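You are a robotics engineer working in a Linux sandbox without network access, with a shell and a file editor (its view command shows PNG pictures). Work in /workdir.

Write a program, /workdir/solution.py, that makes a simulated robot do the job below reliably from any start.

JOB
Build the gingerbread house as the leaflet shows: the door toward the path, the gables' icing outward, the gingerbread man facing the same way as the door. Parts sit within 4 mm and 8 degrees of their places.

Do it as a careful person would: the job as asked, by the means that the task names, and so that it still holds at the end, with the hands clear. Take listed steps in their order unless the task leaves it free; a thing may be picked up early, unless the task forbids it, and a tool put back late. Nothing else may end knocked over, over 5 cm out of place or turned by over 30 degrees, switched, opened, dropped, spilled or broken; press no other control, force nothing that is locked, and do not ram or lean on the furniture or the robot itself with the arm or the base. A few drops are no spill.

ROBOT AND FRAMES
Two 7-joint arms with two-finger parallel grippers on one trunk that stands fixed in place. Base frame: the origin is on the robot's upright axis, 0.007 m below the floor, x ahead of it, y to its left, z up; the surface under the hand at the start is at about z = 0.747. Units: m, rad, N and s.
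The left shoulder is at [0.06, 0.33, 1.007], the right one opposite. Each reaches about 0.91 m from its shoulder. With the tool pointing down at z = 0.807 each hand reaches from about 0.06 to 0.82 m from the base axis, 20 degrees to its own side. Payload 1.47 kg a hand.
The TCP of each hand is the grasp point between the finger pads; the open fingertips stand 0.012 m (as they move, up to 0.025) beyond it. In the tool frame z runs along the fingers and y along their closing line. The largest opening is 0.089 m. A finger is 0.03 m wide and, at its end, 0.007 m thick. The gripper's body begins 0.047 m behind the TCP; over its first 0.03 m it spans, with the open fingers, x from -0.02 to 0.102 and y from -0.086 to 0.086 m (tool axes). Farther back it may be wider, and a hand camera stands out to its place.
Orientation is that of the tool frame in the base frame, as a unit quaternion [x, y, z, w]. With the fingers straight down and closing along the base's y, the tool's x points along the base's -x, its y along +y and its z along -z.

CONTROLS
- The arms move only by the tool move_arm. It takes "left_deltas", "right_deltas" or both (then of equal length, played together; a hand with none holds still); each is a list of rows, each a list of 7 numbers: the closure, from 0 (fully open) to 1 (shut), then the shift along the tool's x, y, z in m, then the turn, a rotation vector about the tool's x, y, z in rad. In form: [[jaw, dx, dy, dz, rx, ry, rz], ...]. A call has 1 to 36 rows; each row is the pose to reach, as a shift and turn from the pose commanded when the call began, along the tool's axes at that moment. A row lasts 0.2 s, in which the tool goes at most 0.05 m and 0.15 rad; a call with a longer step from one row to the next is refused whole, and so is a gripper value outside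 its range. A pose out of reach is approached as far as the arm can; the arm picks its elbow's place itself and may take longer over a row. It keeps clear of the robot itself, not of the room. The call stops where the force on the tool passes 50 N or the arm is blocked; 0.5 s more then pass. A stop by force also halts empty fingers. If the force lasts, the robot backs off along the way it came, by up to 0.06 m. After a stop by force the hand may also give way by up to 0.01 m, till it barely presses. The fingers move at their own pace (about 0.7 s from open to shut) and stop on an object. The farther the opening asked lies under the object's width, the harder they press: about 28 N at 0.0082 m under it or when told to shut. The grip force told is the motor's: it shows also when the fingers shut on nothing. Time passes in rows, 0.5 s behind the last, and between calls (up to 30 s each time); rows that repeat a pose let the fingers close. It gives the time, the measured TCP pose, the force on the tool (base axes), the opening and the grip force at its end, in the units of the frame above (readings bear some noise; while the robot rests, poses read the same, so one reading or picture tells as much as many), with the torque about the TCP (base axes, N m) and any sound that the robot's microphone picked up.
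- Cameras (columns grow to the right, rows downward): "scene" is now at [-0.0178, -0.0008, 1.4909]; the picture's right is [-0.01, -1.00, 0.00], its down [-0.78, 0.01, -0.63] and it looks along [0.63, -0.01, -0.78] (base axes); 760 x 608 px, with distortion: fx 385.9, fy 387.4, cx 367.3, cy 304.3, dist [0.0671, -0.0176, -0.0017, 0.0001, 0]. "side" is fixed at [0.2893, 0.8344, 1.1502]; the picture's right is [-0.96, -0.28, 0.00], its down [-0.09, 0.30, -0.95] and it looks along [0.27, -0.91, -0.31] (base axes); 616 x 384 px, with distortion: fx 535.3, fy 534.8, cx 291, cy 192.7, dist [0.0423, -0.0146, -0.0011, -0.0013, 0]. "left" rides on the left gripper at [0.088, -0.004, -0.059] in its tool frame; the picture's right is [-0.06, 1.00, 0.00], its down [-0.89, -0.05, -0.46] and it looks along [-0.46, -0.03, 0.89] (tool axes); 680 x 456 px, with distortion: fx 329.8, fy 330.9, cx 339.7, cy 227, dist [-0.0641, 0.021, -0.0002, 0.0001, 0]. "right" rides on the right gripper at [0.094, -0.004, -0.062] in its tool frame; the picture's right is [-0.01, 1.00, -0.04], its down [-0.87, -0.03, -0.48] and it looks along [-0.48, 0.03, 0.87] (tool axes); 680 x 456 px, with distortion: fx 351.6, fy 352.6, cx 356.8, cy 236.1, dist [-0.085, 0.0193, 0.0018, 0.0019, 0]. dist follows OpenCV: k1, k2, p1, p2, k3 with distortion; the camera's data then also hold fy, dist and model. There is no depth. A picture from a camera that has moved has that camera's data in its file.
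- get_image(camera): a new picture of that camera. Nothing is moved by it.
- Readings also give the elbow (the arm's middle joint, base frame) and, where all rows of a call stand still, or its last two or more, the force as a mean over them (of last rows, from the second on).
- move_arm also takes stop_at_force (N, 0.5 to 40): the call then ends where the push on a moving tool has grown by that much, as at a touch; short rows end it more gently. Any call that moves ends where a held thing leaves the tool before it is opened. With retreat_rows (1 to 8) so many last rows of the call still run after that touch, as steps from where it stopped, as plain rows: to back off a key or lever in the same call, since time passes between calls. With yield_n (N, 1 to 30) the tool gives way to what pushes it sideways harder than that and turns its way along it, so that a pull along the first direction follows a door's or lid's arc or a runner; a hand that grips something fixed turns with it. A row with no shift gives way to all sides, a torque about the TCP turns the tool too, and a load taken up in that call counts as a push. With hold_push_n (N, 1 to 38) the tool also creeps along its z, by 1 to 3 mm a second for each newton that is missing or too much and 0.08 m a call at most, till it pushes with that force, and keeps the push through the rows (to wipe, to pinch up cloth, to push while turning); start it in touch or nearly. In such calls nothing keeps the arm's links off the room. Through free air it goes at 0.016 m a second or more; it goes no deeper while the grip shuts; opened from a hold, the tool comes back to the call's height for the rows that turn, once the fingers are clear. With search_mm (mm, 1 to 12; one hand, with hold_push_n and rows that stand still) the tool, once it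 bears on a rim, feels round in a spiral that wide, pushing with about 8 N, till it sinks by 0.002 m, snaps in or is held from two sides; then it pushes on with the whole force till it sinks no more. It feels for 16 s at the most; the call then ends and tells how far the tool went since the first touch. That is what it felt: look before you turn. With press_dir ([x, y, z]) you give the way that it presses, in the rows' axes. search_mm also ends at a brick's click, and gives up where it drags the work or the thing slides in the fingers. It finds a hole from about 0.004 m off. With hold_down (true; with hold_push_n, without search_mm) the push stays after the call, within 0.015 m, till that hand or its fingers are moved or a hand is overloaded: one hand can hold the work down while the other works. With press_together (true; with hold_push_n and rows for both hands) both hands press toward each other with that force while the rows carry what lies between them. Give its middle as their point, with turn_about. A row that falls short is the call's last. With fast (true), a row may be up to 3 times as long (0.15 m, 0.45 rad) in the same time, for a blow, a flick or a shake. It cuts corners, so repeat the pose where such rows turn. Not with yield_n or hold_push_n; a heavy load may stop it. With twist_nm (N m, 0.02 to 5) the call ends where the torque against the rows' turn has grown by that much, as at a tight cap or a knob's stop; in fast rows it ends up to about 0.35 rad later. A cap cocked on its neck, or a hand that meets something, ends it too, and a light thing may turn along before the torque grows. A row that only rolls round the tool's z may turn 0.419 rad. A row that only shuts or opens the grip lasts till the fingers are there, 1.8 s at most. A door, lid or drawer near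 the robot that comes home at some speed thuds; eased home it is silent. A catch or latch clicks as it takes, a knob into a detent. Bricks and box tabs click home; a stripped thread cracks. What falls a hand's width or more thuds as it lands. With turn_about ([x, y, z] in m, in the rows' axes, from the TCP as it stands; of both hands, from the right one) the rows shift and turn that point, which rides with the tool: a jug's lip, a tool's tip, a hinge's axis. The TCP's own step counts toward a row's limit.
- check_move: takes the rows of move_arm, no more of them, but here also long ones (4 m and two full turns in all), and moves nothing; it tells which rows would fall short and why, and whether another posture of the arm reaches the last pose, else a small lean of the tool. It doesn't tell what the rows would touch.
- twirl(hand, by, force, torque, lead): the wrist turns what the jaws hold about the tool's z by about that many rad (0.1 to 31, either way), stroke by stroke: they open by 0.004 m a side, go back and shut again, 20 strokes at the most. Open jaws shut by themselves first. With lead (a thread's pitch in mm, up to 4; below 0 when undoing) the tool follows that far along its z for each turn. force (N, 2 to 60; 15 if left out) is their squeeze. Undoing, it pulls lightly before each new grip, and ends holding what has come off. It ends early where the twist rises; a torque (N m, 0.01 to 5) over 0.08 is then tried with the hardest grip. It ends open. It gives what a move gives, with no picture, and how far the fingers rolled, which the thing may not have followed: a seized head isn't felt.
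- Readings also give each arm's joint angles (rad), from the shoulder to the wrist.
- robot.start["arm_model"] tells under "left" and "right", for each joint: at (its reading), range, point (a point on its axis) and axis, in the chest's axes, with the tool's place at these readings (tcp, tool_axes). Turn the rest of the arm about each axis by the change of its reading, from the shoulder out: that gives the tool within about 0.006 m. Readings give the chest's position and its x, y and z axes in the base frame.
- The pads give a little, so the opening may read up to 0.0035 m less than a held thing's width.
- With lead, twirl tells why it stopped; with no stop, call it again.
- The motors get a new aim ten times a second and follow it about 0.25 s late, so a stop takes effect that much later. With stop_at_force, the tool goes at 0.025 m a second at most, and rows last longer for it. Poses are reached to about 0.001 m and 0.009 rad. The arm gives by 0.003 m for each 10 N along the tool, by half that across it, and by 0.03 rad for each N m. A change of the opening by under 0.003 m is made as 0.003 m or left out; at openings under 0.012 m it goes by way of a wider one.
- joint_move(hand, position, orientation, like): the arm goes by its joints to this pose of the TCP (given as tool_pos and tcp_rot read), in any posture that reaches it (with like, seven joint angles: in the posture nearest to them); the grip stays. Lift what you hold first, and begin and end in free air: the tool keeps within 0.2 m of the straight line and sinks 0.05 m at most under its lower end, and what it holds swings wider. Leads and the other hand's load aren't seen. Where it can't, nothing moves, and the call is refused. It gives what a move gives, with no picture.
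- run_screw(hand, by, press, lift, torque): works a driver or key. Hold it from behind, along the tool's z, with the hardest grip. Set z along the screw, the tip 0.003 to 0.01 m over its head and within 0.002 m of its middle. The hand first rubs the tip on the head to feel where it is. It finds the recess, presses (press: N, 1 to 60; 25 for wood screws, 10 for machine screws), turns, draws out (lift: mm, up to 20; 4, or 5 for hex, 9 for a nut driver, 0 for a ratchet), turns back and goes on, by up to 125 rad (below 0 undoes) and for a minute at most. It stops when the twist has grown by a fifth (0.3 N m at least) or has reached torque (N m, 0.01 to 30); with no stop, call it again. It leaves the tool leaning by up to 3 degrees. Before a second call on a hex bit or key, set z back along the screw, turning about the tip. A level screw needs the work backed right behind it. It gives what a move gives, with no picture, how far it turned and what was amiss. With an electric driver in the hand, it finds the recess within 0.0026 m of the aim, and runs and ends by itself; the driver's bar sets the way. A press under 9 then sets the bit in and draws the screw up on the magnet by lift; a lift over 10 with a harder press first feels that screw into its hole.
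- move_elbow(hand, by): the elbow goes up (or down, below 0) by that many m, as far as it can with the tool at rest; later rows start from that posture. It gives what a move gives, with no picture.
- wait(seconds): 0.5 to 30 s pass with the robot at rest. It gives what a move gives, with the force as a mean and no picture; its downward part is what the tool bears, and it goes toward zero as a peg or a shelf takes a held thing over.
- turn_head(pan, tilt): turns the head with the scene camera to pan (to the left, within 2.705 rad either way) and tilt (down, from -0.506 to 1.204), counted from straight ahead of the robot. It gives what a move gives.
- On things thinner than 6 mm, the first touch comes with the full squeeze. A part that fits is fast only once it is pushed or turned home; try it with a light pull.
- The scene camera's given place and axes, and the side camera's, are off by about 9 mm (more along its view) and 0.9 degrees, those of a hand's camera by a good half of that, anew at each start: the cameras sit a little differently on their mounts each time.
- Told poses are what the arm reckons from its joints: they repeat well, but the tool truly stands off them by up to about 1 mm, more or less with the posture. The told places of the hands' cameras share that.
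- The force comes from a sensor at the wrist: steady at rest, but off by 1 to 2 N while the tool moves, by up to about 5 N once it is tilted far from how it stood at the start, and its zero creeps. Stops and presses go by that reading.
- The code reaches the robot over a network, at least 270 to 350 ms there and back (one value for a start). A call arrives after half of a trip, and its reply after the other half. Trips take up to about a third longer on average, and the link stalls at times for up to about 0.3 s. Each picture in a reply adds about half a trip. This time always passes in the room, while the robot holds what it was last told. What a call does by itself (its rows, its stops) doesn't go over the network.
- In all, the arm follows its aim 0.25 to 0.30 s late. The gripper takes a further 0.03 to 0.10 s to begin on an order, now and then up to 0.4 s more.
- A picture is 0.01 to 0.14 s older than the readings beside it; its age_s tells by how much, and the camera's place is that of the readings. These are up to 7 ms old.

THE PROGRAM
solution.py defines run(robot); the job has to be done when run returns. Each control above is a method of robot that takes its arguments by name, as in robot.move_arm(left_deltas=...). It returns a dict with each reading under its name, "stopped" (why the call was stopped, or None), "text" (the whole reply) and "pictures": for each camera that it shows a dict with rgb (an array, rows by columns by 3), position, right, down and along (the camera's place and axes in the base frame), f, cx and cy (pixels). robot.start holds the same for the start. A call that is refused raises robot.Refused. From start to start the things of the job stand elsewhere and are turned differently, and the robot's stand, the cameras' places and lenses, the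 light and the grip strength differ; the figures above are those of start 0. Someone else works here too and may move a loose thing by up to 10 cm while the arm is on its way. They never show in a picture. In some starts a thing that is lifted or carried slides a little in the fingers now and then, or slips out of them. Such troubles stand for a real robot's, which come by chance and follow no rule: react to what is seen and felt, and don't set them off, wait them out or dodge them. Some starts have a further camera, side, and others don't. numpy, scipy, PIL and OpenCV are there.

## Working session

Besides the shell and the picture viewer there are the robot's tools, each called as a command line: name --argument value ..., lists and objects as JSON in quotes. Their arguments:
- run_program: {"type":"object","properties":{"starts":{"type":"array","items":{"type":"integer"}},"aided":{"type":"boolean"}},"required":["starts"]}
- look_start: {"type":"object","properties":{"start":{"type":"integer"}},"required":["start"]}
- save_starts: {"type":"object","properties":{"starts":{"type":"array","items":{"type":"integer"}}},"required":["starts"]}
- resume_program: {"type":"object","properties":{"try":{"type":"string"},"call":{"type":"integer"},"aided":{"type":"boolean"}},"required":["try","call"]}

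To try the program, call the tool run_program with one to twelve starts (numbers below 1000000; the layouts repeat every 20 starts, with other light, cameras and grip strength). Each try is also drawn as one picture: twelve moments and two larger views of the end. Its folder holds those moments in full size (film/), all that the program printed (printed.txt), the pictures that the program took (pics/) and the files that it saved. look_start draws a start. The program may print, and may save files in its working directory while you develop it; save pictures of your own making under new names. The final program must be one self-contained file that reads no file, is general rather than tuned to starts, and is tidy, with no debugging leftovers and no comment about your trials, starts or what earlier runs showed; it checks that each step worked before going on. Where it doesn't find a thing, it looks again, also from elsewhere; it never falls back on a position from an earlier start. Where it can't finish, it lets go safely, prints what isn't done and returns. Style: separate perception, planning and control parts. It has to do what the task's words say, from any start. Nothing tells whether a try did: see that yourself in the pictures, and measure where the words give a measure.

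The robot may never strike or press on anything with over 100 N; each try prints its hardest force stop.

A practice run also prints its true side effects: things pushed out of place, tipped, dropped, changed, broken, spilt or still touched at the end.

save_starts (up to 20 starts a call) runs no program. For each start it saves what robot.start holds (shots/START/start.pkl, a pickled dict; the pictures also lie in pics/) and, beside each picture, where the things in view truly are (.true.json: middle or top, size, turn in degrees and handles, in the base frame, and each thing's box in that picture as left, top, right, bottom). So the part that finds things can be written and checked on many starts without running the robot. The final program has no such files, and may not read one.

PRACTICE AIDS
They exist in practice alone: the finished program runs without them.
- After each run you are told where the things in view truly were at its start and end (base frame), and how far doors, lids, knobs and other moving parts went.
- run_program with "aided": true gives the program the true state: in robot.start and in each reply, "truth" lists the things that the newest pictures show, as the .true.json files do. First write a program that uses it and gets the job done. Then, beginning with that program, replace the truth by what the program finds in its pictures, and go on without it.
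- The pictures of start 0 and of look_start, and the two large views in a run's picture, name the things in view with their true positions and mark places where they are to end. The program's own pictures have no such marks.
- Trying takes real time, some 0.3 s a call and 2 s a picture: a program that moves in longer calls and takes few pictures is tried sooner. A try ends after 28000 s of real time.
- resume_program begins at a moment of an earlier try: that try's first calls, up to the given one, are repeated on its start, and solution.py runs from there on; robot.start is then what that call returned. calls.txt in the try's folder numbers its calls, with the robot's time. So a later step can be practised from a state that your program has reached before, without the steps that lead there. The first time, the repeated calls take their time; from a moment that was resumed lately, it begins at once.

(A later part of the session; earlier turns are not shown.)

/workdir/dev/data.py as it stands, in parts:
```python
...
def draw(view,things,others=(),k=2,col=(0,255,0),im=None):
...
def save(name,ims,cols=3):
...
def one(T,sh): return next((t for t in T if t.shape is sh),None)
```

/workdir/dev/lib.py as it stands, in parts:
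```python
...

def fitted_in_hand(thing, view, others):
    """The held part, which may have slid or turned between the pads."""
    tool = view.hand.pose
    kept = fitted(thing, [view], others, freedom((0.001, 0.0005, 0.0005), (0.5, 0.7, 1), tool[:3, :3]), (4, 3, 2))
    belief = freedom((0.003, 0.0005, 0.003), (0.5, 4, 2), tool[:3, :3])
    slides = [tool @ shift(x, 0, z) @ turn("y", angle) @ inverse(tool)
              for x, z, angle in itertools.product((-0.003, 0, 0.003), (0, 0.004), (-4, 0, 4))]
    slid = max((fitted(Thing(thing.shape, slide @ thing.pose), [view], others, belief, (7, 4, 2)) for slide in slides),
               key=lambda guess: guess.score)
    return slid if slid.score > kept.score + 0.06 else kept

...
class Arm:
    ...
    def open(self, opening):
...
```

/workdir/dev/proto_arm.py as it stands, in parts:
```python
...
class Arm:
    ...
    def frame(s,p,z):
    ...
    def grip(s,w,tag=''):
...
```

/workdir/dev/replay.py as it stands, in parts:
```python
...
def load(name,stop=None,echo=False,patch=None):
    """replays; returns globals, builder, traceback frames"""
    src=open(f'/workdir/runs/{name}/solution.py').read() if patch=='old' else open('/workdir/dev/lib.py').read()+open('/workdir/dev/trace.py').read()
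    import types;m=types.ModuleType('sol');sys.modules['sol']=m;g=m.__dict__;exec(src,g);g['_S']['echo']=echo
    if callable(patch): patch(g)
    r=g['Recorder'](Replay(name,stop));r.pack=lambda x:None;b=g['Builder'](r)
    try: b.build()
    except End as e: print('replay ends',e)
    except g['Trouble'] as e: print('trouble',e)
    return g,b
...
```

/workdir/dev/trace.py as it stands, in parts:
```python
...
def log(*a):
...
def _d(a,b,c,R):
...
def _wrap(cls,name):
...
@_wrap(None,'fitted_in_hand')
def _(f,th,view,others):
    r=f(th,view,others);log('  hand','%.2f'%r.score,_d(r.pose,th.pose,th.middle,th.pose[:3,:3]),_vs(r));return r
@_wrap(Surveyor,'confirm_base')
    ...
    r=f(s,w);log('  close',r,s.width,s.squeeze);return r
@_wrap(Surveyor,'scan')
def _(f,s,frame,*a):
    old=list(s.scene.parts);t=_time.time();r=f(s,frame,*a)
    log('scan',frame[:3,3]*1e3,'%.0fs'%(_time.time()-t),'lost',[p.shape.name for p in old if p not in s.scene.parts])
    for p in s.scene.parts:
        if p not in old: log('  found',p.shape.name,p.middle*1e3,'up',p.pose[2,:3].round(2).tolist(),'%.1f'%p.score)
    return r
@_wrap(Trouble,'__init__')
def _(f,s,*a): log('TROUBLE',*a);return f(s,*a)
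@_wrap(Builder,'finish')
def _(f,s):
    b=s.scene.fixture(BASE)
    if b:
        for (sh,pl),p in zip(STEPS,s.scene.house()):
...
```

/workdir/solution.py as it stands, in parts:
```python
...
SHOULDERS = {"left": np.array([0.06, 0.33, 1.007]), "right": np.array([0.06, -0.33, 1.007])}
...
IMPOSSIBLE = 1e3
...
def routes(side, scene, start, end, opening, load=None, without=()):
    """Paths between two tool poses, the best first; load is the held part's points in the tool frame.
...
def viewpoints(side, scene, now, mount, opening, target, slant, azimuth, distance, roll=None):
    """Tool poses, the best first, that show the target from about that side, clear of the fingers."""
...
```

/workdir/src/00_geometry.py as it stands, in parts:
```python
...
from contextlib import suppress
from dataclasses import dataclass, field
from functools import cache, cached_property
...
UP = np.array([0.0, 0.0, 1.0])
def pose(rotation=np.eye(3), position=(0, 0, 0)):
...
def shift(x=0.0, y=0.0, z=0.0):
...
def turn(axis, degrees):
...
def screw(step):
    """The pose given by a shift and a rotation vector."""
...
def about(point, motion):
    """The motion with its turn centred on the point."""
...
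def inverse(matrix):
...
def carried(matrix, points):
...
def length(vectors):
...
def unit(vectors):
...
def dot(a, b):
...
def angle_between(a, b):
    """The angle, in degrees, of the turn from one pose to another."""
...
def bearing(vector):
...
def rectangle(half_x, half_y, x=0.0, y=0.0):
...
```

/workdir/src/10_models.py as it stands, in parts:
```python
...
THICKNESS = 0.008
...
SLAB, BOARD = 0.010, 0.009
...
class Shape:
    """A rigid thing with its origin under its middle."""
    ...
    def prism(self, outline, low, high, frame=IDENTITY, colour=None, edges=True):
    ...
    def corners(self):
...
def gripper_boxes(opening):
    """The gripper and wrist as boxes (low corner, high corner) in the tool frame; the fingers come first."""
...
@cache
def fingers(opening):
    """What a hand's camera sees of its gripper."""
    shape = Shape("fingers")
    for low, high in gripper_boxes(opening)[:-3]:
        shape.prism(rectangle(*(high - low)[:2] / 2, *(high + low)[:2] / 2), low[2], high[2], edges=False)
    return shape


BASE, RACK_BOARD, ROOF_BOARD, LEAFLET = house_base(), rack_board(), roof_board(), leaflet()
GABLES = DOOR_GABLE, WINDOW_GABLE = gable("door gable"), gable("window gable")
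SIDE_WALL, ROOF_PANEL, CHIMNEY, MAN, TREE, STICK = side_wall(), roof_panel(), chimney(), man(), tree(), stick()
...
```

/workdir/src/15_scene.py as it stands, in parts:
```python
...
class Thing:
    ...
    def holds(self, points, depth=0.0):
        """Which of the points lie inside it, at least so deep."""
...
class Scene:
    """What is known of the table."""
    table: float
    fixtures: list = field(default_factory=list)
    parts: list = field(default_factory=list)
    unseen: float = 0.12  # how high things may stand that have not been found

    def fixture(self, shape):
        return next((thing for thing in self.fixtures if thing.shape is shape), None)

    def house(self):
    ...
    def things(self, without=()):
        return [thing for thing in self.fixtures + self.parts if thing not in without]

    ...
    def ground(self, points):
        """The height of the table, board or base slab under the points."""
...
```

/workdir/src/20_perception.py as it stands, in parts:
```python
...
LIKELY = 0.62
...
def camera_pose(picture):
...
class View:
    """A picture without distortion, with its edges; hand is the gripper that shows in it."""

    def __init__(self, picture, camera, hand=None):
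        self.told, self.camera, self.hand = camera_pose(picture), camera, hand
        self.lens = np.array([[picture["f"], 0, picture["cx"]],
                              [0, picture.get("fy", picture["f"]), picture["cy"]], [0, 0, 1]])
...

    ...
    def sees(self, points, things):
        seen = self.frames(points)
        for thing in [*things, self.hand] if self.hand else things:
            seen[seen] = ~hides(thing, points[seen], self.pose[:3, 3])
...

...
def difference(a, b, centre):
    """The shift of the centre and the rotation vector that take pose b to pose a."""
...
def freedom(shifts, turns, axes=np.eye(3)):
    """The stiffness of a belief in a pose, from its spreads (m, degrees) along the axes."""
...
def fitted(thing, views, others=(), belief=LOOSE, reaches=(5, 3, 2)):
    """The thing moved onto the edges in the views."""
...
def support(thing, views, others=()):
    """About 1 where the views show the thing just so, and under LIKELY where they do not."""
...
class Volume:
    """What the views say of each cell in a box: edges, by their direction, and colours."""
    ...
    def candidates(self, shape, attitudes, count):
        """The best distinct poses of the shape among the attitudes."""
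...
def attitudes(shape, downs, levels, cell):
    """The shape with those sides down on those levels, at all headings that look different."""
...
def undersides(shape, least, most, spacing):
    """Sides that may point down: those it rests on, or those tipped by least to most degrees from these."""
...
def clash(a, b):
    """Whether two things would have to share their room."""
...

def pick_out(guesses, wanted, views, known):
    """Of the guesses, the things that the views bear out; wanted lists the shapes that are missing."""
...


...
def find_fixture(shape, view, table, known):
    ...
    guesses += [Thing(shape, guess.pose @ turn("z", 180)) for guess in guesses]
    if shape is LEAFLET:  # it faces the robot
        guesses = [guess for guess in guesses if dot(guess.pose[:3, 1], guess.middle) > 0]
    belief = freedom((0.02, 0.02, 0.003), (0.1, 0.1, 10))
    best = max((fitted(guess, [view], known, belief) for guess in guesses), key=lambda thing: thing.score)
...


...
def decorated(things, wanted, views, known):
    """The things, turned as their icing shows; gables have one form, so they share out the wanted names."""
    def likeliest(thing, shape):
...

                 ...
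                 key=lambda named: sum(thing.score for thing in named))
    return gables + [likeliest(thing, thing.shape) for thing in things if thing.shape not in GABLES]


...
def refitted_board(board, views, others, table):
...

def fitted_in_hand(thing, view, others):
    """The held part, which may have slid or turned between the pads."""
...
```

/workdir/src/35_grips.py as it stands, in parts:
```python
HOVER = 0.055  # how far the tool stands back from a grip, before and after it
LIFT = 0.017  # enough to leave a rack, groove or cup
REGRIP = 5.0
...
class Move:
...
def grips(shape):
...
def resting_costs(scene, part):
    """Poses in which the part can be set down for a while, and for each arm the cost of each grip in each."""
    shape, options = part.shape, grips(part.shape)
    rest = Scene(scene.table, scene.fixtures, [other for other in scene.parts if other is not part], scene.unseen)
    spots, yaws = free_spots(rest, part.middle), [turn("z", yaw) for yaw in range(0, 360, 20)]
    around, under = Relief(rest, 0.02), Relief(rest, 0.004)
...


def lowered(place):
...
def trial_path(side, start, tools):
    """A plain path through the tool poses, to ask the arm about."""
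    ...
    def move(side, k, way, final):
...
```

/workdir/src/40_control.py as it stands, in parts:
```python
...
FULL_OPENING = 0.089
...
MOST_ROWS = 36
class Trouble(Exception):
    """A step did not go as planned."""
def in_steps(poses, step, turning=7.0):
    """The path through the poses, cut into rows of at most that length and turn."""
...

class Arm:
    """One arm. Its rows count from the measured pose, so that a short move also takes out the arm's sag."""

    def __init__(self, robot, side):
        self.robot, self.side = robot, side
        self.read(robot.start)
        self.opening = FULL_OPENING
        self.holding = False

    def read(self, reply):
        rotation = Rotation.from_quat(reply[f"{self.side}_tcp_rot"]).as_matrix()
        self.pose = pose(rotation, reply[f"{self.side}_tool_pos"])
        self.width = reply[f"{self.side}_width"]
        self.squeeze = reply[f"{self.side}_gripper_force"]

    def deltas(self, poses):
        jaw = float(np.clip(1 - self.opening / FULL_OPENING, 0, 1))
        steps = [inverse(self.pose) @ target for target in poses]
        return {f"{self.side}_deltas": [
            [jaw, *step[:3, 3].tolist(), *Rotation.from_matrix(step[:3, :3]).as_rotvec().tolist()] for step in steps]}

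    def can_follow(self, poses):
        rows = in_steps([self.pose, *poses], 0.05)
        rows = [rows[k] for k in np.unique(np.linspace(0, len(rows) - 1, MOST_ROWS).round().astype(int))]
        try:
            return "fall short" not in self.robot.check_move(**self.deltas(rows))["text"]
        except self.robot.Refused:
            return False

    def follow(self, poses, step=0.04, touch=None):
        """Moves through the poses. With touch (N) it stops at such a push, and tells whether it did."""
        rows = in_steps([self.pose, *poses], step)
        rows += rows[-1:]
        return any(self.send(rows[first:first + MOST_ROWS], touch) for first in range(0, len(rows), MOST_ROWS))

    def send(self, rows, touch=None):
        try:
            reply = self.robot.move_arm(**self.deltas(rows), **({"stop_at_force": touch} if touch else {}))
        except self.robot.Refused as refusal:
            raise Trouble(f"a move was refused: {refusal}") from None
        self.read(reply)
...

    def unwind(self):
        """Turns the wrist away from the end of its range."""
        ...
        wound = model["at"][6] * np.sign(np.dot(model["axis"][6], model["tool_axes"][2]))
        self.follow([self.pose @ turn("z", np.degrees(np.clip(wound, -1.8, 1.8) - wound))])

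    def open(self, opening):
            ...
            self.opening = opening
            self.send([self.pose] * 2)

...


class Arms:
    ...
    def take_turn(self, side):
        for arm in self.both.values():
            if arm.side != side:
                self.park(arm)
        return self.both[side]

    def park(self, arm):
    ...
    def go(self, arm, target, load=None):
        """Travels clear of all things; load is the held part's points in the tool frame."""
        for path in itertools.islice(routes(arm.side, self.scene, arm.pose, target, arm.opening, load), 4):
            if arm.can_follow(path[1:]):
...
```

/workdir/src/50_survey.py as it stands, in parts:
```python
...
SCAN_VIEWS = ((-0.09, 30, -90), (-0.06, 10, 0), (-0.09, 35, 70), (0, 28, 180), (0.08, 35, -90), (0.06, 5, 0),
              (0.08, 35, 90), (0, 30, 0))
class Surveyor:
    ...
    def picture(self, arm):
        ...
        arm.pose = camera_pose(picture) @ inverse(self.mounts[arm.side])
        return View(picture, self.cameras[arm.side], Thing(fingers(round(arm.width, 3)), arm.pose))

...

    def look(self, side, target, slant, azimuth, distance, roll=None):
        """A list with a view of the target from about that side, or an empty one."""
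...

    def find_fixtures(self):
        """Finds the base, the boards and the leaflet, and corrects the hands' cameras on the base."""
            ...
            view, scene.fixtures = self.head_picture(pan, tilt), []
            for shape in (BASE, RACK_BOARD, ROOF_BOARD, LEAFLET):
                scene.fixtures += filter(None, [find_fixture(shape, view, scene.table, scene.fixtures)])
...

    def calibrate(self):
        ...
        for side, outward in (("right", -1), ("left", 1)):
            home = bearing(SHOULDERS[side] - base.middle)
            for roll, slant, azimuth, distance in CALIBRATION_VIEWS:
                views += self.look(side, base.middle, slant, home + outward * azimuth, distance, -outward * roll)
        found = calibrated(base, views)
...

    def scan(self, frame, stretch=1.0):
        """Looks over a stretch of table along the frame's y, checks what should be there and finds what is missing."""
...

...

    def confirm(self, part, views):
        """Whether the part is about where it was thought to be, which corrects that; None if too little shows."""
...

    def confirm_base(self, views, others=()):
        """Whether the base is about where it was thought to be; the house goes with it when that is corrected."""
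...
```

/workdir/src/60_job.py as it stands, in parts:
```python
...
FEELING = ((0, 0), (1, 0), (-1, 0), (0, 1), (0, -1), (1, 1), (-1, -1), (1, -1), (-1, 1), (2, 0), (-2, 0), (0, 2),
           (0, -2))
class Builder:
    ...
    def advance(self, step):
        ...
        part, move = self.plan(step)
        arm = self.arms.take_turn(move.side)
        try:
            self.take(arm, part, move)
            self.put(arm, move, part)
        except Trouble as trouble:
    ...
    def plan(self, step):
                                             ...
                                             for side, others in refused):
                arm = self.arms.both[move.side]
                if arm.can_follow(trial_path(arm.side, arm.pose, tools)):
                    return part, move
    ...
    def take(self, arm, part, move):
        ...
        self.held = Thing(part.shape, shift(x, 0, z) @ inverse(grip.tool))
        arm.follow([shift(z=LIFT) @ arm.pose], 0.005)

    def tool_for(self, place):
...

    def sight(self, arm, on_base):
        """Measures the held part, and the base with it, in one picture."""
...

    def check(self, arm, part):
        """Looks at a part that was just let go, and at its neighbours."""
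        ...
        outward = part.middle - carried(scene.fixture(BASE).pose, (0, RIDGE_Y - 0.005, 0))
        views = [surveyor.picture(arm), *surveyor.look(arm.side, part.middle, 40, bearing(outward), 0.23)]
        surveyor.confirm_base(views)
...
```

resume_program --try "020_start3" --call 36 --aided true

```text
start 3: the program ran to its end; ended at 187 s after 89 calls; force stops 0; side effects: none; picture: runs/021_start3/film.png
truly, at the start (base frame, m): house base middle [0.479, -0.007, 0.758], turned -80.0 degrees; door gable middle [0.507, 0.231, 0.808], turned -78.0 degrees; window gable middle [0.463, 0.243, 0.808], turned -85.0 degrees; side wall middle [0.352, 0.233, 0.789], turned 95.0 degrees; roof panel middle [0.398, -0.254, 0.769], turned 108.0 degrees; side wall middle [0.383, 0.243, 0.789], turned 102.0 degrees; roof panel middle [0.534, -0.207, 0.769], turned -85.0 degrees; gingerbread chimney middle [0.401, -0.367, 0.776], turned 51.0 degrees; gingerbread tree middle [0.303, 0.186, 0.792], turned 95.0 degrees; gingerbread man middle [0.313, 0.256, 0.789], turned 102.0 degrees; peppermint stick middle [0.462, -0.327, 0.783], turned 99.0 degrees; peppermint stick middle [0.562, -0.287, 0.783], turned -38.0 degrees; gingerbread board middle [0.414, 0.239, 0.756], turned -85.0 degrees; roof board middle [0.475, -0.263, 0.758], turned -82.0 degrees; gingerbread leaflet middle [0.775, -0.037, 0.879], turned -90.0 degrees
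truly, at the end (base frame, m): house base middle [0.479, -0.007, 0.758], turned -80.0 degrees; door gable middle [0.507, 0.231, 0.808], turned -78.0 degrees; window gable middle [0.463, 0.243, 0.808], turned -85.0 degrees; side wall middle [0.352, 0.233, 0.789], turned 95.0 degrees; roof panel middle [0.398, -0.254, 0.769], turned 108.0 degrees; side wall middle [0.383, 0.243, 0.789], turned 102.0 degrees; roof panel middle [0.534, -0.207, 0.769], turned -85.0 degrees; gingerbread chimney middle [0.401, -0.367, 0.776], turned 51.0 degrees; gingerbread tree middle [0.303, 0.186, 0.792], turned 95.0 degrees; gingerbread man middle [0.313, 0.256, 0.789], turned 102.0 degrees; peppermint stick middle [0.462, -0.327, 0.783], turned 99.0 degrees; peppermint stick middle [0.562, -0.287, 0.783], turned -38.0 degrees; gingerbread board middle [0.414, 0.239, 0.756], turned -85.0 degrees; roof board middle [0.475, -0.263, 0.758], turned -82.0 degrees; gingerbread leaflet middle [0.775, -0.037, 0.879], turned -90.0 degrees
0 1 d fall short: row 22, 23 (row 22: the arm would meet the robot's body; short by 0.0 m and 0.262 rad; another posture of the arm reaches the last pose)
0 -1 would fall short: row 21 (row 21: the arm would meet the robot's body; short by 0.0 m and 0.192 rad; another posture of the arm reaches the last pose)
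1 1 every row is in reach
1 -1 , 24, 25, 26, 27, 28, 29 (row 21: the arm would meet the robot's body; short by 0.0 m and 0.192 rad; another posture of the arm reaches the last pose)
[ 0.1 -0.1  0. ] [ 0.1 -0.4 -0. ] [ 0.1 -0.4 -0. ] [ 0.1 -0.4 -0. ] [ 0.1 -0.4 -0. ] [ 0.1 -0.4 -0. ] [-0.1 -0.1 -0.1] 89.7
[0.4 1.3 0. ] [ 0.5  1.1 -0.4] [ 0.3  1.  -0.2] [ 0.3  1.  -0.2] [ 0.3  1.  -0.2] [ 0.3  1.  -0.2] [ 0.3 -0.4  0.2] 96.0
[-0.6  0.   8. ] [ 0.2  0.1 -0.4] [ 0.4  0.2 -0.2] [ 0.4  0.2 -0.2] [ 0.4  0.3 -0.2] [ 0.4  0.2 -0.2] [ 0.1 -0.1  0.4] 102.7
[-0.7 -0.5 -8. ] [ 0.5  0.9 -0.5] [ 0.3  0.7 -0.7] [ 0.3  0.7 -0.7] [ 0.3  0.7 -0.7] [ 0.3  0.7 -0.7] [ 0.1 -0.1  0.1] 109.4
[-0.1  1.4  0. ] [ 0.2  0.7 -0.7] [ 0.3  0.5 -0.6] [ 0.3  0.5 -0.6] [ 0.3  0.7 -0.6] [ 0.3  0.5 -0.6] [0.1 0.1 0.3] 115.7
[ 0.1 -0.7  0. ] [ 0.3  0.4 -0.9] [ 0.7  0.3 -0.8] [ 0.6  0.3 -0.8] [ 0.6  0.2 -0.8] [ 0.6  0.3 -0.8] [-0.1 -0.4  0.3] 122.0
[-1.  -0.2  8. ] [ 1.  -0.2  0. ] [ 0.8  0.3 -0.6] [ 0.8  0.3 -0.6] [ 0.8  0.3 -0.6] [ 0.8  0.3 -0.6] [-0.1 -0.3  0.3] 128.7
[ 0.4 -0.7 -8. ] [ 0.2  1.2 -0.7] [ 0.3  1.  -0.5] [ 0.3  1.  -0.5] [ 0.4  1.  -0.5] [ 0.4  1.  -0.5] [0.3 0.1 0.2] 135.3
[-1.3  1.5  0. ] [ 0.3  0.3 -0.3] [ 0.2  0.4 -0.4] [ 0.3  0.4 -0.4] [ 0.3  0.4 -0.4] [ 0.3  0.4 -0.4] [-0.   0.   0.2] 141.6
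[-0.3  1.5  0. ] [ 0.9  0.4 -0.7] [ 0.8  0.1 -0.4] [ 0.8  0.1 -0.5] [ 0.8  0.1 -0.5] [ 0.8  0.1 -0.5] [-0.1 -0.   0. ] 147.9
[ 0.4 -1.2  8. ] [ 0.3  0.3 -0.3] [ 0.5  0.7 -0.3] [ 0.5  0.7 -0.3] [ 0.5  0.7 -0.3] [ 0.5  0.7 -0.3] [0.3 0.  0.3] 154.6
[ 0.4  0.4 -8. ] [ 0.7  0.8 -0.7] [ 0.7  0.9 -0.7] [ 0.7  0.9 -0.7] [ 0.7  0.9 -0.7] [ 0.7  0.9 -0.7] [ 0.2 -0.2  0.1] 161.3
[-0.4 -1.2  0. ] [ 0.7  0.1 -0.7] [ 0.7 -0.  -0.7] [ 0.7 -0.  -0.7] [ 0.7 -0.  -0.6] [ 0.7 -0.  -0.6] [ 0.1 -0.1  0.2] 167.6
[-0.3  1.6  0. ] [ 1.1  0.5 -0.4] [ 0.4  0.7 -0.6] [ 0.4  0.7 -0.6] [ 0.4  0.7 -0.6] [ 0.4  0.7 -0.6] [ 0.2 -0.2  0.1] 173.9
[0.1 0.7 8. ] [-0.   0.  -0.8] [ 0.1  0.2 -0.5] [ 0.1  0.2 -0.6] [-0.   0.2 -0.6] [ 0.1  0.2 -0.6] [0.1 0.  0.1] 180.6
[-1.3 -0.7 -8. ] [ 0.6  0.5 -0.3] [ 0.3  0.5 -0.6] [ 0.3  0.5 -0.5] [ 0.3  0.5 -0.5] [ 0.3  0.5 -0.5] [-0.1 -0.1  0. ] 187.3
```

```bash
cd /workdir/dev && cat > t_hand.py <<'E'
from data import *
import replay
got=[]
def patch(g):
    f=g['fitted_in_hand']
    def h(th,view,others):
        r=f(th,view,others);got.append((th,r,view,list(others)));return r
    g['fitted_in_hand']=h
g,b=replay.load('020_start3',171,False,patch)
pickle.dump([(th.shape.name,th.pose,r.pose,v.rgb,v.pose,v.lens,v.hand.pose) for th,r,v,o in got],open('/tmp/hand.pkl','wb'))
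ims=[]
for k in(0,4,6):
    th,r,v,o=got[k]
    im=draw(v,[th],k=3);im=draw(v,[r],k=3,col=(0,100,255),im=im)
    ims+=[im[200:1368,850:1300],cv2.resize(v.rgb,None,fx=3,fy=3,interpolation=cv2.INTER_CUBIC)[200:1368,850:1150]]
save('../pics/h.png',ims,6)
E
time python3 t_hand.py
```

```text
replay ends 171
real	2m57.884s
user	5m14.477s
sys	0m1.075s
```

View /workdir/pics/h.png

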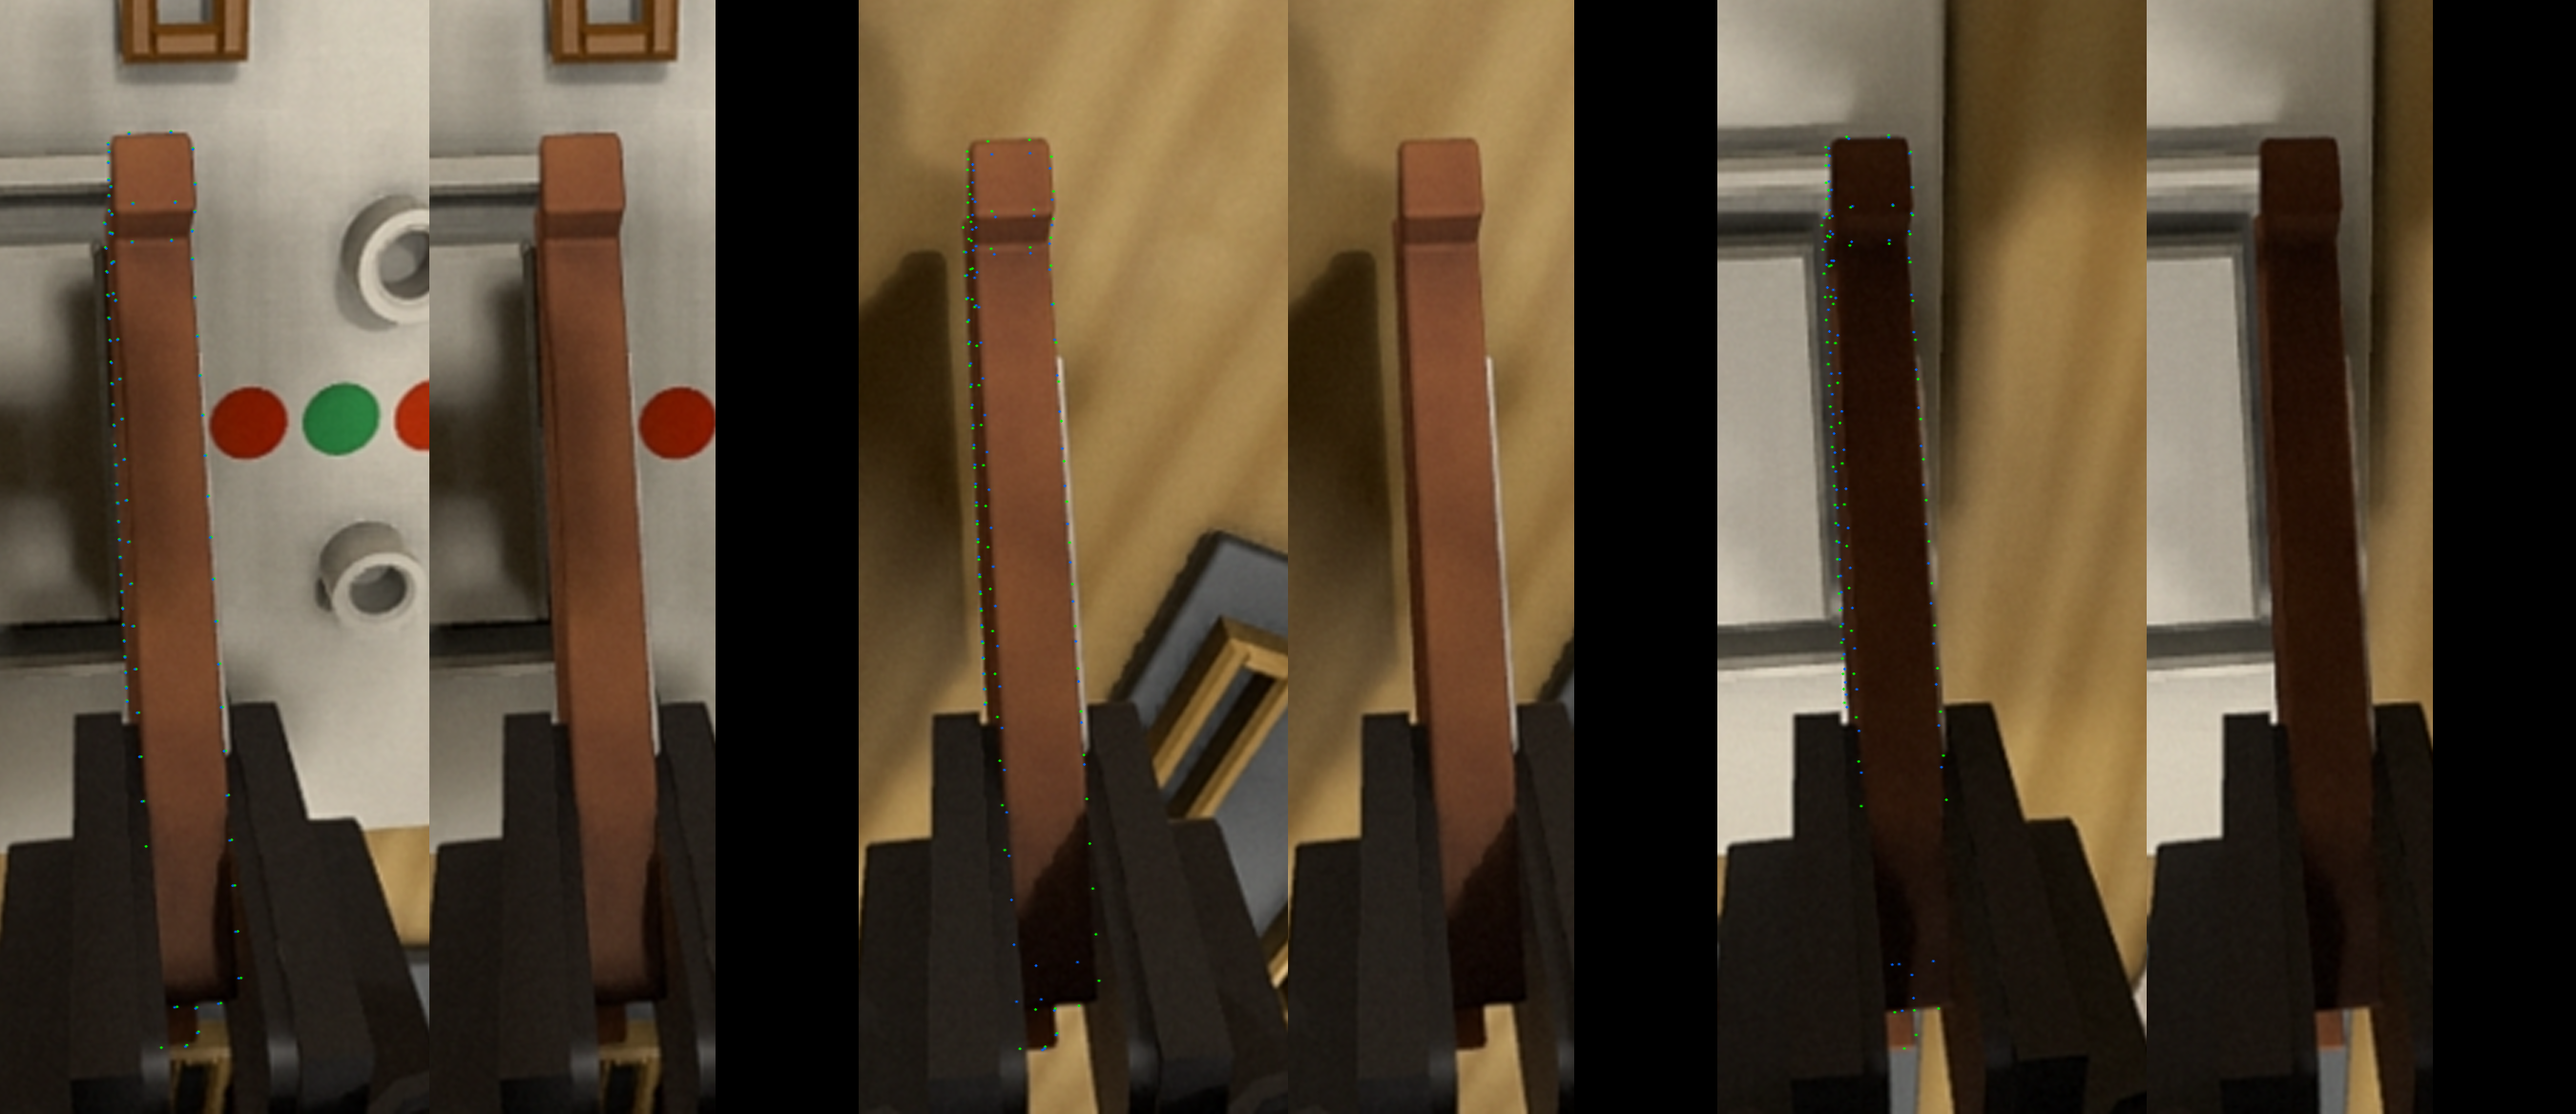

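```bash
cd /workdir
python3 - <<'E'
p='/workdir/src/40_control.py';s=open(p).read()
a=s.index('class Arm:');b=s.index('    def unwind')
s=s[:a]+'''class Arm:
    """One arm. Rows count from the commanded pose, which is tracked as aim; pose is the measured one."""

    def __init__(self, robot, side):
        self.robot, self.side = robot, side
        self.read(robot.start)
        self.aim = self.pose
        self.opening = FULL_OPENING
        self.holding = False

    def read(self, reply):
        rotation = Rotation.from_quat(reply[f"{self.side}_tcp_rot"]).as_matrix()
        self.pose = pose(rotation, reply[f"{self.side}_tool_pos"])
        self.width = reply[f"{self.side}_width"]
        self.squeeze = reply[f"{self.side}_gripper_force"]

    def deltas(self, poses):
        jaw = np.clip(1 - self.opening / FULL_OPENING, 0, 1)
        steps = inverse(self.aim) @ np.array(poses)
        turns = Rotation.from_matrix(steps[:, :3, :3]).as_rotvec()
        for before, this in zip(turns, turns[1:]):  # count on past half a turn
            this[:] = min(this, this - 2 * np.pi * unit(this), key=lambda option: length(option - before))
        return {f"{self.side}_deltas": np.c_[np.full(len(steps), jaw), steps[:, :3, 3], turns].tolist()}

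    def can_follow(self, poses):
        rows = in_steps([self.aim, *poses], 0.05)
        rows = [rows[k] for k in np.unique(np.linspace(0, len(rows) - 1, MOST_ROWS).round().astype(int))]
        try:
            return "fall short" not in self.robot.check_move(**self.deltas(rows))["text"]
        except self.robot.Refused:
            return False

    def follow(self, poses, step=0.04, touch=None):
        """Moves through the poses and settles. With touch (N) it stops at such a push, and tells whether it did."""
        rows = in_steps([self.aim, *poses], step)
        rows += rows[-1:] * 2
        while rows:
            call = list(itertools.takewhile(lambda row: angle_between(row, self.aim) < 170, rows[:MOST_ROWS]))
            if self.send(call, touch):
                return True
            rows = rows[len(call):]
        return False

    def send(self, rows, touch=None):
        try:
            reply = self.robot.move_arm(**self.deltas(rows), **({"stop_at_force": touch} if touch else {}))
        except self.robot.Refused as refusal:
            raise Trouble(f"a move was refused: {refusal}") from None
        self.read(reply)
        stopped, travel = reply["stopped"] or "", (rows[-1] - self.aim)[:3, 3]
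        touched, error = "as much as was asked" in stopped, difference(self.pose, rows[-1], rows[-1][:3, 3])
        arrived = not stopped and "out of reach" not in reply["text"] and length(error[:3]) < 0.008
        if arrived:  # the joints stick a little, so one reading moves the aim only part of the way
            gains = np.repeat([min(0.3 + 5 * length(travel), 0.8), 0.2], 3)
            self.aim = about(rows[-1][:3, 3], screw(gains * error)) @ rows[-1]
        elif touched and angle_between(self.aim, rows[-1]) < 2:
            self.aim = pose(position=unit(travel) * dot((self.pose - self.aim)[:3, 3], unit(travel))) @ self.aim
        else:
            self.aim = self.pose
        if self.holding and ("left the tool" in stopped or self.squeeze < 2.5):
            self.holding = False
            raise Trouble("the part slipped out of the fingers")
        if not (arrived or touched):
            raise Trouble(f"the {self.side} arm was held up")
        return touched

'''+s[b:]
s=s.replace("self.follow([self.pose @ turn(","self.follow([self.aim @ turn(").replace("self.send([self.pose] * 2)","self.send([self.aim] * 2)")
s=s.replace('''        for arm in self.both.values():
            if arm.side != side:
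                self.park(arm)
        return self.both[side]
''','''        self.park(self.other(side))
        return self.both[side]

    def other(self, side):
        return next(arm for arm in self.both.values() if arm.side != side)
''')
s=s.replace("routes(arm.side, self.scene, arm.pose, target","routes(arm.side, self.scene, arm.aim, target")
open(p,'w').write(s)

p='/workdir/src/10_models.py';s=open(p).read()
a=s.index('@cache\ndef fingers');b=s.index('BASE, RACK_BOARD')
s=s[:a]+'''@cache
def gripper(opening, whole):
    """The gripper, or just the fingers, which its own camera sees."""
    shape = Shape("gripper")
    for low, high in gripper_boxes(opening)[:None if whole else -3]:
        shape.prism(rectangle(*(high - low)[:2] / 2, *(high + low)[:2] / 2), low[2], high[2], edges=False)
    return shape


'''+s[b:]
open(p,'w').write(s)

p='/workdir/src/15_scene.py';s=open(p).read()
s=s.replace('''    unseen: float''','''    visitors: list = field(default_factory=list)  # a hand that waits over the table, and what it holds
    unseen: float''')
s=s.replace("self.fixtures + self.parts if thing","self.fixtures + self.parts + self.visitors if thing")
open(p,'w').write(s)

p='/workdir/src/35_grips.py';s=open(p).read()
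s=s.replace('''    rest = Scene(scene.table, scene.fixtures, [other for other in scene.parts if other is not part], scene.unseen)
''','''    rest = replace(scene, parts=[other for other in scene.parts if other is not part])
''')
s+='''

def ways_to_set_down(scene, part, side, grip):
    """Entries to free places for a part that is held by the grip, the best first."""
    places, costs = resting_costs(scene, part)
    costs = costs[side][:, grips(part.shape).index(grip)] + REGRIP * (places[:, 2, 2] < 0.9)
    return [lowered(places[k]) for k in np.argsort(costs) if costs[k] < IMPOSSIBLE]
'''
open(p,'w').write(s)
p='/workdir/src/00_geometry.py';s=open(p).read()
s=s.replace("import dataclass, field","import dataclass, field, replace")
open(p,'w').write(s)

p='/workdir/src/20_perception.py';s=open(p).read()
a=s.index('def pick_out');b=s.index('def find_fixture')
s=s[:a]+'''def possible(thing, scene):
    """Whether the thing could rest so: on something, not in it, and not a mere picture on the leaflet."""
    points, leaflet = thing.points, scene.fixture(LEAFLET)
    height = (points[:, 2] - scene.ground(points)).min()
    borne = height < 0.004 or any(other.holds(points, -0.004).any() for other in scene.things())
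    printed = leaflet is not None and leaflet.holds(points, -0.03).mean() > 0.6
    return height > -0.005 and borne and not printed and not any(clash(thing, other) for other in scene.parts)


# The stages of a search: the cell's size, and how far a part is tipped from a side it rests on (None: upright).
STAGES = ((0.0025, None), (0.0025, (0, 1)), (0.0035, (5, 22)), (0.004, (22, 90)))


def find_parts(scene, views, corners, cell, tipped):
    """Adds those of the missing parts to the scene that the views show between the corners (x, y)."""
    missing, found = scene.missing(), []
    wanted = [DOOR_GABLE if shape in GABLES else shape for shape in missing]
    volume = Volume(views, np.r_[corners.min(0), scene.table], np.r_[corners.max(0), scene.table + 0.135], cell,
                    scene.things())
    guesses = []
    for shape in dict.fromkeys(wanted):
        downs = undersides(shape, *tipped, np.clip(np.degrees(2.5 * cell / shape.radius), 8, 14)) if tipped else [-UP]
        guesses += volume.candidates(shape, attitudes(shape, downs, (scene.table, scene.table + BOARD), cell), 16)
    guesses = [fitted(guess, views, scene.things(), reaches=(8, 5, 3)) for guess in guesses]
    while True:
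        fuller = replace(scene, parts=scene.parts + found)
        guesses = [guess for guess in guesses
                   if guess.shape in wanted and guess.score > 0.6 * LIKELY and possible(guess, fuller)]
        for guess in guesses:
            guess.score = support(guess, views, fuller.things())
        best = max(guesses, key=lambda guess: guess.score, default=None)
        if best is None or best.score < LIKELY:
            break
        found.append(best)
        wanted.remove(best.shape)
    found = [fitted(thing, views, fuller.things(without=[thing]), reaches=(3, 2)) for thing in found]
    scene.parts += decorated(found, missing, views, scene.things())


'''+s[b:]
s=s.replace('''    return gables + [likeliest(thing, thing.shape) for thing in things if thing.shape not in GABLES]''','''    return gables + [likeliest(thing, thing.shape) if len(thing.shape.icing) else thing
                     for thing in things if thing.shape not in GABLES]''')
s=s.replace('''    if shape is LEAFLET:  # it faces the robot
        guesses = [guess for guess in guesses if dot(guess.pose[:3, 1], guess.middle) > 0]
''','''    if shape is LEAFLET:  # it faces the robot, and its print has frames that look like its edges
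        guesses = [Thing(shape, guess.pose @ shift(y=y)) for guess in guesses for y in (0, -0.025)
                   if dot(guess.pose[:3, 1], guess.middle) > 0]
''')
a=s.index('def fitted_in_hand')
s=s[:a]+'''def anchor(view, base, others):
    """Shifts a view's camera so that it agrees on the base."""
    found = fitted(base, [view], others, freedom(0.001, (0.02, 0.02, 0.3)), (4, 3, 2))
    view.told = base.pose @ inverse(found.pose) @ view.told


def fitted_in_hand(thing, tool, views, others):
    """The held part, which may have slid or turned between the pads."""
    kept = fitted(thing, views, others, freedom(0.0005, (0.5, 0.5, 1), tool[:3, :3]), (4, 3, 2))
    if len(views) == 1 and thing.shape.skin[:, 1].max() < THICKNESS:  # seen edge-on, a slide hardly shows
        return kept
    belief = freedom((0.003, 0.0005, 0.003), (0.5, 4, 2), tool[:3, :3])
    slides = [tool @ shift(x, 0, z) @ turn("y", angle) @ inverse(tool)
              for x, z, angle in itertools.product((-0.003, 0, 0.003), (0, 0.004), (-4, 0, 4))]
    slid = max((fitted(Thing(thing.shape, slide @ thing.pose), views, others, belief, (7, 4, 2)) for slide in slides),
               key=lambda guess: guess.score)
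    return slid if slid.score > kept.score + 0.06 else kept
'''
open(p,'w').write(s)

p='/workdir/src/50_survey.py';s=open(p).read()
s=s.replace("Thing(fingers(round(arm.width, 3)), arm.pose))","Thing(gripper(round(arm.width, 3), False), arm.pose))")
a=s.index('    def look(');b=s.index('    def find_fixtures')
s=s[:a]+'''    def look(self, arm, target, slant, azimuth, distance, roll=None):
        """A list with a view of the target from about that side, or an empty one."""
        options = viewpoints(arm.side, self.scene, arm.aim, self.mounts[arm.side], arm.opening, target, slant,
                             azimuth, distance, roll)
        for tool in itertools.islice(options, 6):
            with suppress(Trouble):
                self.arms.go(arm, tool)
                return [self.picture(arm)]
        return []

'''+s[b:]
s=s.replace('''            home = bearing(SHOULDERS[side] - base.middle)
''','''            arm, home = self.arms.take_turn(side), bearing(SHOULDERS[side] - base.middle)
''').replace("self.look(side, base.middle","self.look(arm, base.middle")
a=s.index('    def scan(');b=s.index('    def confirm(')
s=s[:a]+'''    def scan(self, frame, stretch):
        """Views of a stretch of table along the frame's y, and its corners. Parts that are gone are struck off."""
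        scene, centre = self.scene, frame[:3, 3]
        arm = self.arms.take_turn(min(SHOULDERS, key=lambda side: length(SHOULDERS[side] - centre)))
        views = [view for place, slant, azimuth in SCAN_VIEWS for view in self.look(
            arm, carried(frame, (0, stretch * place, 0.03)), slant, bearing(frame[:3, 0]) + azimuth, 0.27)]
        for board in filter(None, map(scene.fixture, (RACK_BOARD, ROOF_BOARD))):
            if length(board.middle - centre) < 0.05:
                board.pose = refitted_board(board, views, scene.things(without=[board]), scene.table).pose
        for part in [part for part in scene.parts if length(part.middle - centre) < 0.2]:
            if self.confirm(part, views) is False:
                scene.parts.remove(part)
        return views, carried(frame, np.insert(rectangle(0.17, 0.16 + 0.07 * stretch), 2, 0, axis=1))[:, :2]

    def search(self, near=None):
        """Finds the missing parts: first near the given point, then on the boards, then all over the table."""
        scene = self.scene
        rounds = [[(board.pose, 1.0) for board in map(scene.fixture, (ROOF_BOARD, RACK_BOARD)) if board]]
        rounds += [[(shift(x, y, scene.table), 1.0)] for y in (0, 0.33, -0.33) for x in (0.62, 0.35)]
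        if near is not None:
            rounds.sort(key=lambda frames: min((length((frame[:3, 3] - near)[:2]) for frame, _ in frames), default=0))
            rounds.insert(0, [(shift(*near[:2], scene.table), 0.3)])
        scene.unseen = 0.11
        for frames in rounds:
            scans = [self.scan(*frame) for frame in frames]
            for stage, scan in itertools.product(STAGES, scans):
                if scene.missing() and len(scan[0]) > 1:
                    find_parts(scene, *scan, *stage)
            if not scene.missing():
                scene.unseen = 0.0
                return
        raise Trouble("not found: " + ", ".join(shape.name for shape in scene.missing()))

    def witness(self, arm, part):
        """Brings the other hand to where it sees a held part's side, and gives its view."""
        other, hand = self.arms.other(arm.side), Thing(gripper(round(arm.width, 3), True), arm.pose)
        home, normal = bearing(SHOULDERS[other.side] - part.middle), bearing(arm.pose[:3, 1])
        off = (home - normal + 90) % 180 - 90
        self.scene.visitors = [hand, part]
        views = self.look(other, part.middle, 58, home - off + np.clip(off, -45, 45), 0.3)
        self.scene.visitors = []
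        return views

'''+s[b:]
open(p,'w').write(s)

p='/workdir/src/60_job.py';s=open(p).read()
s=s.replace('''                arm = self.arms.both[move.side]
                if arm.can_follow(trial_path(arm.side, arm.pose, tools)):''','''                arm = self.arms.take_turn(move.side)
                if arm.can_follow(trial_path(arm.side, arm.aim, tools)):''')
s=s.replace('''        arm = self.arms.take_turn(move.side)
        try:''','''        arm = self.arms.both[move.side]
        try:''')
s=s.replace("self.put(arm, move, part)","self.put(arm, part, move)")
s=s.replace("shift(z=LIFT) @ arm.pose]","shift(z=LIFT) @ arm.aim]")
a=s.index('    def sight(');b=s.index('    def check(')
s=s[:a]+'''    def sight(self, arm, on_base, witnessed=False):
        """Measures the held part, and the base with it; if witnessed, the other hand looks too."""
        scene, surveyor = self.scene, self.surveyor
        views = surveyor.witness(arm, Thing(self.held.shape, arm.pose @ self.held.pose)) if witnessed else []
        own = surveyor.picture(arm)
        part = Thing(self.held.shape, arm.pose @ self.held.pose)
        if on_base and not surveyor.confirm_base([own], [part]):
            raise Trouble("the base is not where it was")
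        base = scene.fixture(BASE)
        for view in views:
            view.visitor = Thing(gripper(round(arm.width, 3), True), arm.pose)
            if on_base:
                anchor(view, base, [*scene.things(without=[base]), part])
        self.held.pose = inverse(arm.pose) @ fitted_in_hand(part, arm.pose, [own, *views], scene.things()).pose

    def put(self, arm, part, move):
        base = self.scene.fixture(BASE)
        *way, seat = [inverse(base.pose) @ place for place in move.entry]
        self.arms.go(arm, shift(z=0.008) @ self.tool_for(base.pose @ way[0]), self.held.points)
        self.sight(arm, move.final, witnessed=move.final)
        for place in way:
            if arm.follow([self.tool_for(base.pose @ place)], 0.006, touch=4):
                raise Trouble("it met something on its way in")
            self.sight(arm, move.final)
        along, across = (0.0006, 0.0006) if part.shape is STICK else (0.002, 0.001)
        for x, y in FEELING:
            aside = pose(position=(base.pose @ seat)[:3, :3] @ (x * along, y * across, 0) * (1, 1, 0))
            height = self.lower(arm, aside @ base.pose @ seat)
            if height < 0.0045 or not move.final:
                break
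            arm.follow([shift(z=max(0.003, LIFT - height)) @ arm.aim], 0.004)
            self.sight(arm, True, witnessed=True)
        else:
            raise Trouble("it does not go in")
        part.pose = base.pose @ seat
        self.release(arm, part, move.grip)

    def lower(self, arm, place):
        """Lowers the held part until it touches, and tells how high over the place it stays."""
        tool = self.tool_for(place)
        arm.follow([shift(z=max(0.0, (arm.aim - tool)[2, 3])) @ tool], 0.004)
        if not arm.follow([shift(z=-0.007) @ tool], 0.0012, touch=5):
            raise Trouble("nothing bears it")
        return (arm.pose - tool)[2, 3]

    def release(self, arm, part, grip):
        self.held = None
        self.scene.parts.append(part)
        arm.open(grip.opening)
        arm.follow([arm.aim @ shift(z=-HOVER)], 0.012)

    def recover(self, arm, part, move):
        """Ends with free fingers and with all parts found."""
        if arm.holding:
            with suppress(Trouble):
                self.set_aside(arm, part, move)
        near = part.middle if self.held is None else carried(arm.pose, self.held.middle)
        self.let_go(arm, move.grip.opening)
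        self.surveyor.search(near)

    def set_aside(self, arm, part, move):
        base = self.scene.fixture(BASE)
        if min(length((arm.pose @ self.held.pose - place)[:3, 3]) for place in move.entry) < 0.03:
            nearest = np.argmin([length((arm.pose @ self.held.pose - place)[:3, 3]) for place in move.entry[:-1]])
            arm.follow([self.tool_for(place) for place in move.entry[nearest::-1]], 0.006, touch=8)
        part.pose = arm.pose @ self.held.pose
        for entry in ways_to_set_down(self.scene, part, arm.side, move.grip)[:4]:
            if arm.can_follow(trial_path(arm.side, arm.aim, [self.tool_for(entry[-1])])):
                return self.put(arm, part, replace(move, entry=entry, final=False))

    def let_go(self, arm, opening):
        """Sets down what is still held right where it is, and draws the hand back."""
        with suppress(Trouble):
            if arm.holding:
                arm.follow([shift(z=-0.2) @ arm.aim], 0.002, touch=3)
        self.held = None
        with suppress(Trouble):
            arm.open(opening)
            arm.follow([arm.aim @ shift(z=-HOVER)], 0.012)

'''+s[b:]
s=s.replace("surveyor.look(arm.side, part.middle","surveyor.look(self.arms.take_turn(arm.side), part.middle")
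open(p,'w').write(s)

p='/workdir/src/20_perception.py';s=open(p).read()
s=s.replace('''        self.told, self.camera, self.hand = camera_pose(picture), camera, hand
''','''        self.told, self.camera, self.hand, self.visitor = camera_pose(picture), camera, hand, None
''').replace('''        for thing in [*things, self.hand] if self.hand else things:''','''        for thing in filter(None, [*things, self.hand, self.visitor]):''').replace('''with its edges; hand is the gripper that shows in it."""''','''with its edges; its own hand, and a visitor, may show in it."""''')
open(p,'w').write(s)

p='/workdir/dev/trace.py';s=open(p).read()
s=s.replace('''def _(f,th,view,others):
    r=f(th,view,others);log('  hand',''','''def _(f,th,tool,views,others):
    r=f(th,tool,views,others);log('  hand',len(views),''')
a=s.index("@_wrap(Surveyor,'scan')");b=s.index("@_wrap(Trouble")
s=s[:a]+'''@_wrap(Surveyor,'scan')
def _(f,s,frame,*a):
    old=list(s.scene.parts);r=f(s,frame,*a)
    log('scan',frame[:3,3]*1e3,len(r[0]),'lost',[p.shape.name for p in old if p not in s.scene.parts]);return r
@_wrap(None,'find_parts')
def _(f,scene,views,corners,*a):
    old=list(scene.parts);t=_time.time();f(scene,views,corners,*a);log('  stage',a,'%.0fs'%(_time.time()-t))
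    for p in scene.parts:
        if p not in old: log('  found',p.shape.name,p.middle*1e3,'up',p.pose[2,:3].round(2).tolist(),'%.2f %.2f'%(support(p,views,scene.things(without=[p])),p.score))
@_wrap(None,'anchor')
def _(f,view,base,others):
    P=view.told;f(view,base,others);log('  anchor',_d(view.told,P,base.middle,base.pose[:3,:3]),'slant %.0f'%np.degrees(np.arccos(-view.pose[2,2])))
'''+s[b:]
open(p,'w').write(s)
E
sed -i 's/Thing(fingers(round(s\[.width.\],3)),/Thing(gripper(round(s["width"],3),False),/' dev/data.py
python3 build.py dev/trace.py; python3 -m pyflakes solution.py 2>&1 | head
```

```text
python3.13: No module named pyflakes
```

run_program --starts '[3]' --aided true

```text
start 3: the program ran to its end; ended at 1346 s after 665 calls; force stops 0; side effects: none; picture: runs/022_start3/film.png
truly, at the start (base frame, m): house base middle [0.479, -0.007, 0.758], turned -80.0 degrees; door gable middle [0.507, 0.231, 0.808], turned -78.0 degrees; window gable middle [0.463, 0.243, 0.808], turned -85.0 degrees; side wall middle [0.352, 0.233, 0.789], turned 95.0 degrees; roof panel middle [0.398, -0.254, 0.769], turned 108.0 degrees; side wall middle [0.383, 0.243, 0.789], turned 102.0 degrees; roof panel middle [0.534, -0.207, 0.769], turned -85.0 degrees; gingerbread chimney middle [0.401, -0.367, 0.776], turned 51.0 degrees; gingerbread tree middle [0.303, 0.186, 0.792], turned 95.0 degrees; gingerbread man middle [0.313, 0.256, 0.789], turned 102.0 degrees; peppermint stick middle [0.462, -0.327, 0.783], turned 99.0 degrees; peppermint stick middle [0.562, -0.287, 0.783], turned -38.0 degrees; gingerbread board middle [0.414, 0.239, 0.756], turned -85.0 degrees; roof board middle [0.475, -0.263, 0.758], turned -82.0 degrees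; gingerbread leaflet middle [0.775, -0.037, 0.879], turned -90.0 degrees
truly, at the end (base frame, m): house base middle [0.479, -0.007, 0.758], turned -80.0 degrees; door gable middle [0.46, -0.01, 0.809], turned -79.0 degrees; window gable middle [0.557, 0.007, 0.809], turned 100.0 degrees; side wall middle [0.501, 0.04, 0.791], turned -170.0 degrees; roof panel middle [0.398, -0.253, 0.769], turned 108.0 degrees; side wall middle [0.517, -0.047, 0.79], turned 10.0 degrees; roof panel middle [0.499, 0.112, 0.772], turned 9.0 degrees; gingerbread chimney middle [0.401, -0.367, 0.776], turned 51.0 degrees; gingerbread tree middle [0.303, 0.186, 0.792], turned 96.0 degrees; gingerbread man middle [0.313, 0.256, 0.789], turned 102.0 degrees; peppermint stick middle [0.462, -0.327, 0.783], turned 99.0 degrees; peppermint stick middle [0.562, -0.287, 0.783], turned -38.0 degrees; gingerbread board middle [0.413, 0.24, 0.756], turned -84.0 degrees; roof board middle [0.475, -0.263, 0.758], turned -82.0 degrees
door gable: the part slipped out of the fingers
side wall: it met something on its way in
roof panel: the right arm found no way
roof panel: the fingers met something
Stopped: not found: side wall.
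Not in place: side wall, roof panel, roof panel, chimney, gingerbread man, tree, peppermint stick, peppermint stick
```

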